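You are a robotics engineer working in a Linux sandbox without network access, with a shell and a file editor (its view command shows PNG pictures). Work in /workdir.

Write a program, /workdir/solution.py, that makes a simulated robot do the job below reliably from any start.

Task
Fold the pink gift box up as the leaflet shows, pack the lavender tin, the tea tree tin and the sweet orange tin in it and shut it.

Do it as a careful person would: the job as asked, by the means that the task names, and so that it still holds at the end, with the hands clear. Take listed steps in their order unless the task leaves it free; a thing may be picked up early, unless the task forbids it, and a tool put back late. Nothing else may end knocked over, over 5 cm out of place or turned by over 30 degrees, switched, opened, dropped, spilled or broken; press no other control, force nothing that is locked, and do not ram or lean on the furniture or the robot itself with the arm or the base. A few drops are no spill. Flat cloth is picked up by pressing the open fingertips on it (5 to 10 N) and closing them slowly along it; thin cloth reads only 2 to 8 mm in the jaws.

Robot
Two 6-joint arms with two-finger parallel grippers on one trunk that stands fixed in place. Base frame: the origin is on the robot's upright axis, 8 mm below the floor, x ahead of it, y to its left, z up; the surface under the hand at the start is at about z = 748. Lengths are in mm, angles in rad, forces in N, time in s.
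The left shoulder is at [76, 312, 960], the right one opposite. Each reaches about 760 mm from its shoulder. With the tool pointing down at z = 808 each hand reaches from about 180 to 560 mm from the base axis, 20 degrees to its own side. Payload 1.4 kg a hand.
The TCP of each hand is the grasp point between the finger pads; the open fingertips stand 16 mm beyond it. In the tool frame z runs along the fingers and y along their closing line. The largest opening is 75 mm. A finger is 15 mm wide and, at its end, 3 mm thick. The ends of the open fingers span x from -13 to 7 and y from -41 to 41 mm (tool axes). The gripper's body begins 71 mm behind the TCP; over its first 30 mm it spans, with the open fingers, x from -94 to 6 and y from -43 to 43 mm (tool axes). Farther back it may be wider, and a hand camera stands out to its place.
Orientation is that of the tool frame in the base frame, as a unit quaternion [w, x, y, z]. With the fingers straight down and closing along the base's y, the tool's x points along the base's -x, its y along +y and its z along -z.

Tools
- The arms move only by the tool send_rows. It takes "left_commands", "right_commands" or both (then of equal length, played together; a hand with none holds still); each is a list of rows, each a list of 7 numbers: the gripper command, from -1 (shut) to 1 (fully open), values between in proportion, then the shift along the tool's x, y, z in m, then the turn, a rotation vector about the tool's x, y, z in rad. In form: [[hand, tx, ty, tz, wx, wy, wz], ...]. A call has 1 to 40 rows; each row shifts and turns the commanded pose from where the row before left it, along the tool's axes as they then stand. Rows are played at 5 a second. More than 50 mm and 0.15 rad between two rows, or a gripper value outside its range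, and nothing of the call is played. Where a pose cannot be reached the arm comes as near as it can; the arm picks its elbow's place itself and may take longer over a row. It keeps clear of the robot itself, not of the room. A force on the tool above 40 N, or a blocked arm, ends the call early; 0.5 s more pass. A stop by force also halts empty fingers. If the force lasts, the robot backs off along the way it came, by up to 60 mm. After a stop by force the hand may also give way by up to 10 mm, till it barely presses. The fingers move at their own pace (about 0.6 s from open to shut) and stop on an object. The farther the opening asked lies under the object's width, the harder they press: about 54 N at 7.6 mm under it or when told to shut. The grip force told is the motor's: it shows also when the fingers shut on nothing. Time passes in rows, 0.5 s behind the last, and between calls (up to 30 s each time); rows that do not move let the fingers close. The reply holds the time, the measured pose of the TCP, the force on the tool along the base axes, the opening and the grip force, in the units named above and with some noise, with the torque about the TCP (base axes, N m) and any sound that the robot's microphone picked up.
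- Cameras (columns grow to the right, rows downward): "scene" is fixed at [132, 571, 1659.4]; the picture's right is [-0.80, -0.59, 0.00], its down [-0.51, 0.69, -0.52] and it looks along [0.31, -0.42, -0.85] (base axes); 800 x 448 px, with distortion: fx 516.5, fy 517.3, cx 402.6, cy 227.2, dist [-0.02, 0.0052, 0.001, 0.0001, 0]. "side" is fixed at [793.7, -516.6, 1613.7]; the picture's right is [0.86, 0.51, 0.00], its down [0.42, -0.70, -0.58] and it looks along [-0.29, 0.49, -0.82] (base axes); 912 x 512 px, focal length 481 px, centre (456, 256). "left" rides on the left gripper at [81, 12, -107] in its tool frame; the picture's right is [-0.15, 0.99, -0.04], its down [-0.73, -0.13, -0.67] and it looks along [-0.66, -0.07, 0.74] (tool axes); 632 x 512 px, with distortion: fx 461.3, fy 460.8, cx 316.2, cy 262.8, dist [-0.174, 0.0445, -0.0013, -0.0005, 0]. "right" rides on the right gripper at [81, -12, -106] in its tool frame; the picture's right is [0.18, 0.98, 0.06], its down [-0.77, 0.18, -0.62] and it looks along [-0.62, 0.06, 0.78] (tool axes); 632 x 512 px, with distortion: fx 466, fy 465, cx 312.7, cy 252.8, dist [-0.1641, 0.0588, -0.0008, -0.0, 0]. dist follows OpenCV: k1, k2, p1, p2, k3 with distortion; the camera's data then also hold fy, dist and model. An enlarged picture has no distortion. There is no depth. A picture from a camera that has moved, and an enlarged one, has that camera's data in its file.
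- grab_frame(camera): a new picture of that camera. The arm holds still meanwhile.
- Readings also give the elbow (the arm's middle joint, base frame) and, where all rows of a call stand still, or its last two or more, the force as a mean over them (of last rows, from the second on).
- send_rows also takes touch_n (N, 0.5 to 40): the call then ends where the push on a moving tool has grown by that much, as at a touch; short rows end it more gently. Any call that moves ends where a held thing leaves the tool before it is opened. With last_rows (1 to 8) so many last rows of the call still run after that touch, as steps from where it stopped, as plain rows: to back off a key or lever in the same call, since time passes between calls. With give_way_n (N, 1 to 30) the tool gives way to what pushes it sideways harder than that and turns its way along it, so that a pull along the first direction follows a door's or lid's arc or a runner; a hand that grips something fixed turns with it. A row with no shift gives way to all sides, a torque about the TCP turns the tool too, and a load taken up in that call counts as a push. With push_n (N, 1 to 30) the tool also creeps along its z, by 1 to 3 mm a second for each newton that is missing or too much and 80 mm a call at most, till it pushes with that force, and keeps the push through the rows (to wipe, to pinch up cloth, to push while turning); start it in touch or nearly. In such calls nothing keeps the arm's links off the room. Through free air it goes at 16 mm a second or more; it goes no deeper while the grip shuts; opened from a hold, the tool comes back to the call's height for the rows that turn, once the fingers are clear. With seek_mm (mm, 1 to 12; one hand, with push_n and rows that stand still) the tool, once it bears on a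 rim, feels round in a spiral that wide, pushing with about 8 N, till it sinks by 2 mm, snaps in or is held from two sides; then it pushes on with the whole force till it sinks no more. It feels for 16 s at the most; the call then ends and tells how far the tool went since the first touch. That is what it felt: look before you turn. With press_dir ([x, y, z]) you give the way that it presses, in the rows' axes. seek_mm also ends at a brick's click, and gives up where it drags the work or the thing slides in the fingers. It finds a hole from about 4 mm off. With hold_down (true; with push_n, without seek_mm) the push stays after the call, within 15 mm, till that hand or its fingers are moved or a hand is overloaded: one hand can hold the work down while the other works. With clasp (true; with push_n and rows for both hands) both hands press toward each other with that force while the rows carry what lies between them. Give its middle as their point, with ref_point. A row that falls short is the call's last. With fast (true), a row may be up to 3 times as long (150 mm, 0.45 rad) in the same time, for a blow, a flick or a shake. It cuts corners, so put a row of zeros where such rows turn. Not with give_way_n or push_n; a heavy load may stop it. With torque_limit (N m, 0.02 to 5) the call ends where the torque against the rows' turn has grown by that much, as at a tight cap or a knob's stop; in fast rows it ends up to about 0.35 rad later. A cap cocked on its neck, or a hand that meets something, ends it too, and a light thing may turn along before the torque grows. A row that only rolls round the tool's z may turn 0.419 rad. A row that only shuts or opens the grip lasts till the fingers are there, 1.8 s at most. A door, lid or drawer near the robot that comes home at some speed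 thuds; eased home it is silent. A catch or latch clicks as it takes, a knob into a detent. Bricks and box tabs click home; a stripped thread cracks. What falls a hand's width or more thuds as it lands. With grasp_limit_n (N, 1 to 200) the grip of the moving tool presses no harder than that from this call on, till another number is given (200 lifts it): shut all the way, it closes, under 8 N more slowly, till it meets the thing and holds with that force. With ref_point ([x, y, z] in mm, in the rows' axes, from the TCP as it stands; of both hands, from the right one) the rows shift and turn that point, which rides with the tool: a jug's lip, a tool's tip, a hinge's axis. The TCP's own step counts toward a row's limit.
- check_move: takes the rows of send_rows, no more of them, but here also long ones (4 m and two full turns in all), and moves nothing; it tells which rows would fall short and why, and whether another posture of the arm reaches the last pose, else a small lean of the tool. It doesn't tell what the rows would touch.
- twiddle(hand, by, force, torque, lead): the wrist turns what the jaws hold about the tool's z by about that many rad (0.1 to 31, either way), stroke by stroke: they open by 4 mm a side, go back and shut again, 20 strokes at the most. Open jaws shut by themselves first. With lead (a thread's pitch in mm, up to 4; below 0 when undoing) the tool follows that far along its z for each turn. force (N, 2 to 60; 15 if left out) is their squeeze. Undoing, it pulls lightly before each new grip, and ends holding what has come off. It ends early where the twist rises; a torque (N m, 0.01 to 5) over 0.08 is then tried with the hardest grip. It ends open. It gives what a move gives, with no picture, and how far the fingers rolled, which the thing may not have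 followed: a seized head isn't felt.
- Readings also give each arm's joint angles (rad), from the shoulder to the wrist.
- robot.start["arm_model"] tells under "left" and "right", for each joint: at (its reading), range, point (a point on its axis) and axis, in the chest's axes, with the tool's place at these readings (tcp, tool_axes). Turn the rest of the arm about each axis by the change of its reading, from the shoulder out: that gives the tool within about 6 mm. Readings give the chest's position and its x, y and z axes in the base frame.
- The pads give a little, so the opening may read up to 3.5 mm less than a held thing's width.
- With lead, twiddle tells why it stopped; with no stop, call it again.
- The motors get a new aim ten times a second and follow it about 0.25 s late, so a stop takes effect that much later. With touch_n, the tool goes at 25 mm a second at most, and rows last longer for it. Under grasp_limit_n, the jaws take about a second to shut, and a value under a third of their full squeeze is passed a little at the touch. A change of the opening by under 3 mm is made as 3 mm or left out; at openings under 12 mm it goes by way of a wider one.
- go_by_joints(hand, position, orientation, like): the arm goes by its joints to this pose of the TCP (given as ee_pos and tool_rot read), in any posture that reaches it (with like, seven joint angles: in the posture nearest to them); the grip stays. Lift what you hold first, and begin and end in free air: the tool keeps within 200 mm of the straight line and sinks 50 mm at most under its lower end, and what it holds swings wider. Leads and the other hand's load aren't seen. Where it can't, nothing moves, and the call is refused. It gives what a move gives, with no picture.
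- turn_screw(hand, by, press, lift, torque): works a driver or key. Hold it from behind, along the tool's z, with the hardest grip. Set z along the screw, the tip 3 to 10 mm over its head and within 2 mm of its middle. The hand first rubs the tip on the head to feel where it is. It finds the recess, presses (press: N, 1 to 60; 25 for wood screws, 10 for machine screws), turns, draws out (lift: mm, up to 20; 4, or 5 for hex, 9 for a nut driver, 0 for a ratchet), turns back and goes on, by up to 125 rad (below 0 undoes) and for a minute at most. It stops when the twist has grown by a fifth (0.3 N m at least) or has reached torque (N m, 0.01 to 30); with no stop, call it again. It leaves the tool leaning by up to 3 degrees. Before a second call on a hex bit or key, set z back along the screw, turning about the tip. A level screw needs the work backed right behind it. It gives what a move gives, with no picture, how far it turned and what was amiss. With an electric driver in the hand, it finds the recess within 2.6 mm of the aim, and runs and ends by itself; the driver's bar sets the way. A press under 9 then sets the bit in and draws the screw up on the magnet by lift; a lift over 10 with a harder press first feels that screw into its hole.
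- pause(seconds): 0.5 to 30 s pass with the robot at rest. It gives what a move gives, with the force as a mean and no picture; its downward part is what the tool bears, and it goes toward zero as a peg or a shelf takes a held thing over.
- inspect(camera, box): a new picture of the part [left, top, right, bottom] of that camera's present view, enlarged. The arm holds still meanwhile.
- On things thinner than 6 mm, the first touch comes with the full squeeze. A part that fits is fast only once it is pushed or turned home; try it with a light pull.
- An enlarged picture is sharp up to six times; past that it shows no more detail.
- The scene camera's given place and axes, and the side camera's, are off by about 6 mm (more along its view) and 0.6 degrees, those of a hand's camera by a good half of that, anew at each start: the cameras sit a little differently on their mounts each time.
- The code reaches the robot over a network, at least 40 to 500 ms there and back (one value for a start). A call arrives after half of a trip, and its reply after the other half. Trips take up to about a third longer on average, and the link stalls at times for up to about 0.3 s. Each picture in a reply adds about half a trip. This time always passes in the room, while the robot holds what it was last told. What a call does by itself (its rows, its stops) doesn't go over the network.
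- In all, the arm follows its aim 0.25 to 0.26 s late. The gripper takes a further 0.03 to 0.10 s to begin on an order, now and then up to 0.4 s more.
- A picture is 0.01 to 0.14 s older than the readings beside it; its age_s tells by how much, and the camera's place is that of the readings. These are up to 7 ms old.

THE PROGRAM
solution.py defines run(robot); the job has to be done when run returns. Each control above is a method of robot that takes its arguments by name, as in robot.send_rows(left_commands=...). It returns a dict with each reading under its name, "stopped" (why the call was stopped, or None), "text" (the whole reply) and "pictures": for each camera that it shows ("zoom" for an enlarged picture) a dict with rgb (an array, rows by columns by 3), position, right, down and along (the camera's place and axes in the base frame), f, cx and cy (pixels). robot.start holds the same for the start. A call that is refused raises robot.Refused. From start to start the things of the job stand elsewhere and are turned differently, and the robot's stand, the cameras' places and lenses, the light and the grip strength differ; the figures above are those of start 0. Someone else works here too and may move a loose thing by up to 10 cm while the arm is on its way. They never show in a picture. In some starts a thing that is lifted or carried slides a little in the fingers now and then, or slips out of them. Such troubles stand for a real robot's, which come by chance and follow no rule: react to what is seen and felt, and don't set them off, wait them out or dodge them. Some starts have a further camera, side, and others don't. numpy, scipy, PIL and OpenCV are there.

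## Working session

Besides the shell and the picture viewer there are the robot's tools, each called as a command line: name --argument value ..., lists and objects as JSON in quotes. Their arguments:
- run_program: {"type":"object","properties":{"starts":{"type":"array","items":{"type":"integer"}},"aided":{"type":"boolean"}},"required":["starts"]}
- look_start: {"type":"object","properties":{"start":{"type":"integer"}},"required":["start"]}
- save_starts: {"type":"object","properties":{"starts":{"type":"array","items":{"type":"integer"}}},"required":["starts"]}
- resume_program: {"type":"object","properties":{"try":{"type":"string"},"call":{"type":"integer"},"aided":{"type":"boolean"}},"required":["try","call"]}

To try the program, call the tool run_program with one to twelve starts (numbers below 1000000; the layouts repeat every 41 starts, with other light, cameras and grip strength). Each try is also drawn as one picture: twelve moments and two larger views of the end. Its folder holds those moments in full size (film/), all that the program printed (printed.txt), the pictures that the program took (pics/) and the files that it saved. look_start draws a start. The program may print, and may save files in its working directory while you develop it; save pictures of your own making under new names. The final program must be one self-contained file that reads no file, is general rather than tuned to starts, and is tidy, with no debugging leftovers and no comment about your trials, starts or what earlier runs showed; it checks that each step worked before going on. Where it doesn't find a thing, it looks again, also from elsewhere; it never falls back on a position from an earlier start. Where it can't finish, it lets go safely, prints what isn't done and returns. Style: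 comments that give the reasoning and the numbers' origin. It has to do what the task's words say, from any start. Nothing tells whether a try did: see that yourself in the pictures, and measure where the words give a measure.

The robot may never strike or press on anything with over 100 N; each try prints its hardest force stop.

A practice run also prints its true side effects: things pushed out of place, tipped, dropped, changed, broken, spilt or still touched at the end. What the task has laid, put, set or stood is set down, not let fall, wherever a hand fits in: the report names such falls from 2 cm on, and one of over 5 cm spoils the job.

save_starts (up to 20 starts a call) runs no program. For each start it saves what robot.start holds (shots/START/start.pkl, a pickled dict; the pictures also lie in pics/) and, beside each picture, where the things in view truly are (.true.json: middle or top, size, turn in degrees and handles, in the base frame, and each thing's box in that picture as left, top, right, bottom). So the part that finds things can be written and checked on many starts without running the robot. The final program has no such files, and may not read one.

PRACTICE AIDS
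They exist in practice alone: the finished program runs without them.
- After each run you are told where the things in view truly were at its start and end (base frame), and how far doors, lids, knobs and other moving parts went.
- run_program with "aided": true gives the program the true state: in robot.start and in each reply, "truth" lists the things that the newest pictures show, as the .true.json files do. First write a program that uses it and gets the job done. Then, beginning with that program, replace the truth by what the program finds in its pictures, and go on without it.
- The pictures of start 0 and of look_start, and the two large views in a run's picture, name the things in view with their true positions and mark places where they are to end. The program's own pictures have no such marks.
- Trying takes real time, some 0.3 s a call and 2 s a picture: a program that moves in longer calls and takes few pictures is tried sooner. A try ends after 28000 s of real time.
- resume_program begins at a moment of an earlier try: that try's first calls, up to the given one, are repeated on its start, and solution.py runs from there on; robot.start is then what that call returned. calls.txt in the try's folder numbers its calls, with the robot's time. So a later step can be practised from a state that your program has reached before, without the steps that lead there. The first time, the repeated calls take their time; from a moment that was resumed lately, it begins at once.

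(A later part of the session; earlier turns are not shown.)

```bash
cd /workdir && wc -l src/*.py dev/devtools.py
```

```text
   125 src/10_kin.py
   118 src/20_box.py
   245 src/30_world.py
   205 src/35_edges.py
   101 src/37_table.py
   198 src/40_arm.py
   230 src/50_plan.py
   159 src/55_look.py
   135 src/60_fold.py
   106 src/65_push.py
   103 src/70_front.py
   146 src/75_carry.py
   142 src/78_tins.py
   191 src/80_lid.py
   123 src/90_main.py
   114 dev/devtools.py
  2441 total
```

```bash
cd /workdir && cat src/0*.py src/10_kin.py src/20_box.py
```

```text
import itertools
import re

import cv2
import numpy as np

rad = np.radians
X, Y, Z = np.eye(3)


class Failed(Exception):
    """A step did not work out."""


def unit(v):
    v = np.asarray(v, float)
    return v / np.maximum(np.linalg.norm(v, axis=-1, keepdims=True), 1e-9)


def rot(vector):
    """Rotation matrix of a rotation vector."""
    return cv2.Rodrigues(np.asarray(vector, float))[0]


def rotvec(matrix):
    return cv2.Rodrigues(np.ascontiguousarray(matrix, float))[0].ravel()


def about(axis, angle):
    """Rotations about coordinate axis 0, 1 or 2, for an array of angles."""
    angle = np.asarray(angle, float)
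    i, j = (axis + 1) % 3, (axis + 2) % 3
    out = np.zeros(angle.shape + (3, 3))
    out[..., axis, axis] = 1
    out[..., i, i] = out[..., j, j] = np.cos(angle)
    out[..., j, i] = np.sin(angle)
    out[..., i, j] = -out[..., j, i]
    return out


def frame(z, x):
    """Tool axes with the fingers along z and the camera's side as near to x as can be."""
    z = unit(z)
    x = unit(x - z * (z @ x))
    return np.c_[x, np.cross(z, x), z]


def wrap(angle):
    return (angle + np.pi) % (2 * np.pi) - np.pi


# ---------------------------------------------------------------------------
# Kinematics
# ---------------------------------------------------------------------------

MOVING_JOINTS = [0, 1, 3, 4, 5, 6]      # the third of the seven readings is a fixed joint
TIP = np.array([0.0, 0.0, 16.0])        # middle of the shut fingers' flat end, tool frame


class Chain:
    """Closed-form kinematics of one arm, with lengths from robot.start["arm_model"].

    Joint vectors are (azimuth, shoulder, elbow, wrist pitch, wrist swing, roll), with
    the left arm's mirrored signs undone. Everything works on arrays of them.
    """

    def __init__(self, start, hand):
        model = start["arm_model"][hand]
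        at, limits, point, axis = (np.array(model[key], float)[MOVING_JOINTS]
                                   for key in ("at", "range", "point", "axis"))
        mirror = np.sign(axis[0, 2])
        self.sign = np.array([mirror, 1, 1, 1, mirror, mirror])
        self.zero = np.array([0, 0, 0, 0, np.pi / 2, 0])
        self.low, self.high = np.sort((limits.T - self.zero) * self.sign, axis=0)
        self.base = np.r_[point[0, :2], point[1, 2]] + start["chest position"]
        self.shoulder = np.linalg.norm((point[1] - point[0])[:2])
        self.upper, self.fore = np.linalg.norm(np.diff(point[1:4], axis=0), axis=1)
        fore = point[3] - point[2]
        self.crank = np.arctan2(fore @ np.cross(axis[1], Z), fore[2]) - at[1] - at[2]
        self.low[2] = 0.2 - self.crank      # keep clear of the stretched elbow
        wrist = point[4] + axis[4] * ((point[3] - point[4]) @ axis[4])
        self.wrist = np.linalg.norm(wrist - point[3])
        self.tool = np.array(model["tool_axes"]) @ (model["tcp"] - wrist)

    def from_reading(self, angles):
        return (np.array(angles)[MOVING_JOINTS] - self.zero) * self.sign

    def links(self, q):
        """Shoulder, elbow, wrist pitch joint and wrist centre."""
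        azimuth = q[..., :1]
        slope = np.cumsum(q[..., 1:4], axis=-1) + [0, self.crank, 0]
        slope = np.concatenate([np.full_like(azimuth, np.pi / 2), slope], axis=-1)
        length = np.array([self.shoulder, self.upper, self.fore, self.wrist])
        out = np.cumsum(length * np.sin(slope), axis=-1)
        up = np.cumsum(length * np.cos(slope), axis=-1)
        return self.base + np.stack([out * np.cos(azimuth), out * np.sin(azimuth), up], axis=-1)

    def forward(self, q):
        R = (about(2, q[..., 0]) @ about(1, q[..., 1:4].sum(-1))
             @ about(0, q[..., 4]) @ about(2, q[..., 5]))
        return self.links(q)[..., 3, :] + R @ self.tool, R

    def inverse(self, p, R):
        """Joints for TCP poses, and the room (rad) to the nearest limit; below 0: unreachable."""
        w = p - R @ self.tool - self.base
        azimuth = np.arctan2(w[..., 1], w[..., 0])
        M = about(2, -azimuth) @ R
        pitch = np.arctan2(M[..., 0, 2], M[..., 2, 2]) % (2 * np.pi)
        swing = -np.arcsin(np.clip(M[..., 1, 2], -1, 1))
        roll = np.arctan2(M[..., 1, 0], M[..., 1, 1])
        out = np.hypot(w[..., 0], w[..., 1]) - self.shoulder - self.wrist * np.sin(pitch)
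        up = w[..., 2] - self.wrist * np.cos(pitch)
        cos = (out ** 2 + up ** 2 - self.upper ** 2 - self.fore ** 2) / (2 * self.upper * self.fore)
        bend = np.arccos(np.clip(cos, -1, 1))
        shoulder = np.arctan2(out, up) - np.arctan2(self.fore * np.sin(bend),
                                                    self.upper + self.fore * np.cos(bend))
        elbow = bend - self.crank
        q = np.stack([azimuth, shoulder, elbow, pitch - shoulder - elbow, swing, roll], axis=-1)
        return q, np.minimum(q - self.low, self.high - q).min(-1)

    def tip_jacobian(self, q, aside=0.0):
        """How a fingertip, that far along the tool's y, moves (mm) per rad of each joint: 6 x 3."""
        p, R = self.forward(q[..., None, :] + 1e-5 * np.r_[np.zeros((1, 6)), np.eye(6)])
        tips = p + R @ (TIP + aside * Y)
        return (tips[..., 1:, :] - tips[..., :1, :]) / 1e-5


# ---------------------------------------------------------------------------
# The box. Its frame lies in the middle of the floor panel, half way through the card:
# x along the long side, y towards the lid, z up. Sizes are measured from enlarged pictures
# of the flat blank. Panels that come in pairs end in "+" or "-", the sign of their x.
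# ---------------------------------------------------------------------------

SKIN = 1.4              # half the card's thickness
CREASE_MOMENT = 1.5     # N mm that each mm of a crease resists with, from pushing on the card
SIDE_X, WALL_Y, EAR_Y = 96.5, 61.6, 58.2
TOP_Y, INNER_Y, LID_Y, FLAP_Y, WING_X = 109.6, 116.4, 109.5, 222.2, 92.2


def mirrored(half):
    return half + [(-x, y) for x, y in half[::-1]]


class Panel:
    """A flat piece of the blank that turns about a crease in its parent."""

    def __init__(self, parent, crease, outward, outline):
        self.parent = parent
        self.outward = np.r_[outward, 0.0]              # from the crease to the free edge
        self.pivot = self.outward * crease
        self.axis = np.cross(self.outward, Z)           # a positive angle folds it up
        outline = np.array(outline, float)
        if cv2.contourArea(outline.astype(np.float32), True) < 0:
            outline = outline[::-1]
        self.outline = outline                          # counter-clockwise
        rim = [a + share * (b - a) for a, b in zip(outline, np.roll(outline, -1, axis=0))
               for share in np.arange(0, 1, 7 / np.linalg.norm(b - a))]
        low, high = outline.min(0), outline.max(0)
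        face = [(x, y) for x in np.arange(low[0], high[0], 16) for y in np.arange(low[1], high[1], 16)
                if cv2.pointPolygonTest(outline.astype(np.float32), (x, y), True) > 5]
        self.points = np.c_[rim + face, np.zeros(len(rim + face))]      # for keeping hands clear
        self.moment = CREASE_MOMENT * np.ptp(outline @ self.axis[:2])


def blank_panels():
    panels = {
        "floor": Panel(None, 0, (1, 0), mirrored([(SIDE_X, -WALL_Y), (SIDE_X, WALL_Y)])),
        "front": Panel("floor", WALL_Y, (0, -1), mirrored([(98, -WALL_Y), (98, -TOP_Y)])),
        "top": Panel("front", TOP_Y, (0, -1), mirrored([(94, -TOP_Y), (94, -INNER_Y)])),
        "inner": Panel("top", INNER_Y, (0, -1), mirrored(
            [(93.7, -INNER_Y), (91.2, -163), (72, -163), (69, -166), (39, -166), (36, -163)])),
        "back": Panel("floor", WALL_Y, (0, 1), mirrored([(96.9, WALL_Y), (96.9, LID_Y)])),
        "lid": Panel("back", LID_Y, (0, 1), mirrored([(WING_X, LID_Y), (WING_X, FLAP_Y)])),
        "flap": Panel("lid", FLAP_Y, (0, 1), mirrored([(87.6, FLAP_Y), (76, 262.7)])),
    }
    pairs = {
        "side": ("floor", SIDE_X, (1, 0),
                 [(SIDE_X, -EAR_Y), (145, -EAR_Y), (145, EAR_Y), (SIDE_X, EAR_Y)]),
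        "front ear": ("side", EAR_Y, (0, -1), [(100.2, -EAR_Y), (143.2, -EAR_Y), (143.2, -98.3),
                                               (133.2, -118.6), (100.2, -118.6)]),
        "back ear": ("side", EAR_Y, (0, 1), [(100.2, EAR_Y), (143.2, EAR_Y), (143.2, 93.4),
                                             (132.5, 114), (100.2, 114)]),
        "wing": ("lid", WING_X, (1, 0), [(WING_X, 216.8), (132.4, 201), (132.4, 160), (125.1, 145),
                                         (117.4, 132.7), (109.1, 123), (99.1, 117), (WING_X, 116)]),
    }
    for name, (parent, crease, outward, outline) in pairs.items():
        for mark, sign in (("+", 1), ("-", -1)):
            panels[name + mark] = Panel(parent + mark if parent in pairs else parent, crease,
                                        np.multiply(outward, (sign, 1)),
                                        np.multiply(outline, (sign, 1)))
    return panels


PANELS = blank_panels()
NAMES = list(PANELS)
CREASES = NAMES[1:]


def panel_poses(angles):
    """Rotation and shift that take each panel from the flat blank to the folded box."""
    poses = {"floor": (np.eye(3), np.zeros(3))}
    for name in CREASES:
        panel = PANELS[name]
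        R, t = poses[panel.parent]
        turn = rot(panel.axis * angles.get(name, 0.0))
        poses[name] = R @ turn, t + R @ (panel.pivot - turn @ panel.pivot)
    return poses


def blank_map():
    """Which panel each square mm of the blank belongs to; the floor's middle is at [300, 300]."""
    numbers = np.full((600, 600), -1, np.int32)
    for number, panel in enumerate(PANELS.values()):
        cv2.fillPoly(numbers, [np.round(panel.outline[:, ::-1] + 300).astype(np.int32)], number)
    return numbers


def panel_at(points, numbers=blank_map()):
    cells = np.clip(points[..., :2] + 300.5, 0, 599).astype(int)
    return numbers[cells[..., 0], cells[..., 1]]


def blank_edges():
    """Points 4 mm apart along the cut edges and creases: place, outward normal, panel, and if cut."""
    edges = []
    for number, panel in enumerate(PANELS.values()):
        corners = panel.outline @ np.eye(2, 3)
        for a, b in zip(corners, np.roll(corners, -1, axis=0)):
            length, normal = np.linalg.norm(b - a), np.cross(unit(b - a), Z)
            beyond = panel_at((a + b) / 2 + 1.1 * normal)
            if length > 8 and (beyond < 0 or beyond > number):
                edges += [(a + s * unit(b - a), normal, number, beyond < 0)
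                          for s in np.linspace(2.5, length - 2.5, int(length / 4))]
    return map(np.array, zip(*edges))


EDGE_POINTS, EDGE_NORMALS, EDGE_OWNERS, EDGE_CUT = blank_edges()


def carried(name):
    """The panel and all that hang on it."""
    return [name] + [child for other in CREASES if PANELS[other].parent == name
                     for child in carried(other)]cat: 'src/0*.py': No such file or directory
```

```bash
cd /workdir && cat dev/devtools.py dev/mk.sh dev/log.sh dev/ed.py
```

```text
# ---- dev only ----
import pickle, time, traceback, sys
from PIL import Image
np.set_printoptions(precision=1,suppress=True,linewidth=220)
_out=open('log.txt','w')
def P(*a): print(*a,file=_out,flush=True)
TRUTH={}; VIEWS=[]; MOVES=[]; USE_TRUTH=True; QUIET={'swing_to','rise','sink','park','land','hold','let_go','shut'}
SHORT={'right side':'side+','left side':'side-','right front ear':'front ear+','left front ear':'front ear-','right back ear':'back ear+','left back ear':'back ear-','front wall':'front','wall top':'top','inner wall':'inner','back wall':'back','lid':'lid','lid flap':'flap','right lid wing':'wing+','left lid wing':'wing-'}
class Spy:
    def __init__(s,robot):
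        s._r=robot; s.start=robot.start; s.Refused=robot.Refused; s.n=0; s.t=0; s.fresh=set(); s.note(robot.start)
    def note(s,r):
        if 'truth' in r: s.fresh=set()
        for t in r.get('truth',[]):
            k=SHORT.get(t['name'][14:],t['name']); TRUTH[k]=t; s.fresh.add(k)
        s.t=r.get('time_s',s.t); s.last=r
    def __getattr__(s,k):
        def f(**kw):
            s.n+=1; r=getattr(s._r,k)(**kw); s.note(r)
            if k in('send_rows','go_by_joints','pause'):
                ex=[l for l in r['text'].split('\n') if not l.startswith(('left_','right_','chest','time','right joints','left joints','stops so far'))]
                if ex: P('   !!',s.n,ex)
            return r
        return f
def true_box(fresh=None):
    b=TRUTH['pink gift box']; c=np.array(b['centre'],float); yaw=rad(b['yaw'])
    ks=[k for k in CREASES if k in TRUTH and (fresh is None or k in fresh) and k in('side+','side-','front','back','lid','flap','inner','top')]
    if len(ks)>2 and not b.get('tilt'):
        ps=panel_poses(tangles()); A=np.array([np.zeros(3)]+[ps[k][0]@PANELS[k].pivot+ps[k][1] for k in ks])@[1,1j,0]; B=np.array([c]+[TRUTH[k]['pivot'] for k in ks])@[1,1j,0]
        y=np.angle(np.sum((B-B.mean())*np.conj(A-A.mean()))); yaw+=np.clip(wrap(y-yaw),-.009,.009); m=B.mean()-A.mean()*np.exp(1j*yaw); c[:2]+=np.clip([m.real-c[0],m.imag-c[1]],-.5,.5)
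    return np.r_[c,yaw]
def tangles(): return {k:rad(TRUTH[k]['now']) for k in CREASES if k in TRUTH}
def short(k): return k.replace('front ear','fe').replace('back ear','be').replace('side','s').replace('wing','w')
_last={}
def tstate(rig,full=False):
    if 'pink gift box' not in TRUTH: return ''
    b=TRUTH['pink gift box']; fr=rig.robot.fresh
    now={'box':f"{[int(v) for v in b['centre']]},{b['yaw']%360:.0f},t{b.get('tilt')}",**{short(k):f"{TRUTH[k]['now']+0:.0f}".replace('-0','0') for k in CREASES if k in TRUTH}}
    out=' '.join(f'{k}={v}' for k,v in now.items() if (v!='0' if full else _last.get(k,'0')!=v)); _last.update(now); return out
def inbox(rig,p):
    o,R=rig.belief.box_pose(); return (p-o)@R
def S(rig,name): P(f'{rig.robot.n} {rig.robot.t:.0f}s ==',name,tstate(rig,True))
def fmt(v): return ','.join(f'{a:.0f}' if abs(a)>9.9 else f'{a:.1f}' for a in v)
_play=Rig.play
def play(rig,moves,**kw):
    f=sys._getframe(1)
    while f.f_code.co_name in('move','shove','travel'): f=f.f_back
    try: _play(rig,moves,**kw)
    finally:
        MOVES.extend((f.f_code.co_name,a.hand,a.goal,a.q,a.heading,a.force,a.command) for a in moves)
        a=list(moves)[0]; ts=tstate(rig); B=rig.belief.box_pose()[1]
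        if ts or f.f_code.co_name not in QUIET: P(rig.robot.n,f.f_code.co_name.replace('experiment',''),a.hand[0],fmt(inbox(rig,a.pose()[0])),'err',fmt((a.pose()[0]-a.pose(a.goal)[0])@B),'F',fmt(a.force@B),*(['open',a.opening,rig.robot.last.get(a.hand+'_grasp_force')] if 1<a.opening<74 else []),ts)
Rig.play=play
_view=Rig.view
def view(rig,camera):
    v=_view(rig,camera); d=dict(vars(v)); d.pop('belief'); d.pop('smooth'); d.pop('pink')
    VIEWS.append(dict(view=d,n=rig.robot.n,x=rig.belief.x.copy(),P=rig.belief.P.copy(),truth=dict(TRUTH),fresh=set(rig.robot.fresh),q={h:a.q for h,a in rig.arms.items()},opening={h:a.opening for h,a in rig.arms.items()},tbox=true_box(rig.robot.fresh) if 'pink gift box' in TRUTH else None))
    return v
Rig.view=view
def sync(rig):
    b=rig.belief; tb=true_box(rig.robot.fresh); i=b.at['box'][[0,1,3]]; b.reset(i,tb[[0,1,3]],[.4,.4,.003])
    for k,a in tangles().items(): b.reset(b.crease(k),a,0)
def snap(rig,name,cam='side',at=(0,0,20),w=170):
    v=View(rig.belief,cam,PICS[cam]); o,R=rig.belief.box_pose(); c=o+R@np.array(at,float); u=v.pixels(c); w=w*v.focal[0]/np.linalg.norm(c-v.position)
    r=rig.robot.inspect(camera=cam,box=[int(u[0]-w),int(u[1]-w*.56),int(u[0]+w),int(u[1]+w*.56)])
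    Image.fromarray(r['pictures']['zoom']['rgb']).save(f's{rig.robot.n:04d}_{name}.png')
def handsnap(rig,arm,name,at,w=60):
    v=rig.view(arm.hand); u=v.pixels(rig.belief.on_panel('floor',at)); Image.fromarray(v.rgb).save(f'h{rig.robot.n:04d}_{name}.png')
    if not v.inside(u): return
    r=rig.robot.inspect(camera=arm.hand,box=[int(u[0]-w),int(u[1]-w*.8),int(u[0]+w),int(u[1]+w*.8)])
    Image.fromarray(r['pictures']['zoom']['rgb']).save(f'h{rig.robot.n:04d}_{name}.png')
def draw(view,name):
    I=view.rgb.copy()
    for u,w in zip(*getattr(view,'matched',([],[]))): cv2.circle(I,(int(u[0]),int(u[1])),1,(0,255,0) if w>.4 else (0,0,255),-1)
    Image.fromarray(I).save(name+'.png')
def tipsnap(rig,arm,name,w=60):
    pos,ax=arm.mount; pic=PICS[arm.hand]; c=(TIP-pos)@ax; u=c[:2]/c[2]*pic['f']+[pic['cx'],pic['cy']]
    r=rig.robot.inspect(camera=arm.hand,box=[int(u[0]-w),int(u[1]-w*.8),int(u[0]+w),int(u[1]+w*.8)])
    Image.fromarray(r['pictures']['zoom']['rgb']).save(f't{rig.robot.n:04d}_{name}.png')
def checkpoint(rig,name):
    r=rig.robot; rig.take(r.pause(seconds=.5)); rig.robot=None
    state=dict(belief={k:v for k,v in vars(rig.belief).items() if k!='chains'},arms={h:{k:v for k,v in vars(a).items() if k not in('belief','chain')} for h,a in rig.arms.items()},start=START,truth=TRUTH,n=r.n,rig={k:v for k,v in vars(rig).items() if k not in('robot','belief','arms','left','right')})
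    rig.robot=r; pickle.dump(state,open(f'cp_{name}.pkl','wb')); P('CHECKPOINT',name,r.n)
RESUME=None
def run(robot):
    global PICS,START
    spy=Spy(robot)
    if RESUME:
        st=pickle.load(open(RESUME,'rb')); spy.start=st['start']; TRUTH.update({**st['truth'],**TRUTH}); spy.n=st['n']
    START=spy.start; PICS=START['pictures']; rig=Rig(spy)
    if RESUME:
        vars(rig.belief).update(st['belief']); vars(rig).update(st['rig'])
        for h,a in rig.arms.items(): vars(a).update(st['arms'][h])
    try: experiment(rig)
    except Exception: P(traceback.format_exc()[-900:])
    S(rig,'end'); pickle.dump((START,VIEWS),open('views.pkl','wb')); pickle.dump(MOVES,open('moves.pkl','wb'))
_glance=glance
def glance(rig,arm):
    if not USE_TRUTH: return _glance(rig,arm)
    v=rig.view(arm.hand); sync(rig); p=arm.pose()[0]; n=fit_box(v); P('  glance',arm.hand,int(n),fmt(arm.pose()[0]-p)); return n
_plan_pair=plan_pair
def plan_pair(rig,ways,*a):
    t=time.time(); sc,*r=_plan_pair(rig,ways,*a); w=ways[r[0]]; B=rig.belief.box_pose()[1]
    P(f'PLAN {sc:.0f} {w.arm.hand} #{r[0]} room {w.room()[0].min():.0f} price {w.price:.0f} z',fmt(w.axes[-1][:,2]@B),'x',fmt(w.axes[-1][:,0]@B),'hold',fmt(r[1]),'z',fmt(r[2][:,2]@B),f'{time.time()-t:.1f}s'); return sc,*r
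SPLIT=0
_follow=follow
def follow(rig,way,**kw):
    if not SPLIT: return _follow(rig,way,**kw)
    for i in range(0,len(way.tips),SPLIT): _follow(rig,way[i:i+SPLIT],**kw)
def rebase(rig):
    rig.take(rig.robot.pause(seconds=.5))
    for a in rig.arms.values(): rig.anchor(a); a.grip=min(a.opening,75)
#!/bin/bash
# dev/mk.sh EXPERIMENT : builds solution.py = src + devtools + experiment
cd /workdir; cat src/*.py dev/devtools.py dev/$1.py > solution.py; python3 -m py_compile solution.py
#!/bin/bash
cut -c1-${1:-230} $(ls -d /workdir/runs/* | tail -1)/log.txt
def sub(f,a,b):
    f='/workdir/'+f; s=open(f).read(); assert s.count(a)==1,(s.count(a),a); open(f,'w').write(s.replace(a,b,1))
def between(f,a,b,new):
    f='/workdir/'+f; s=open(f).read(); i=s.index(a); j=s.index(b,i+1) if b else len(s); open(f,'w').write(s[:i]+new+s[j:])
```

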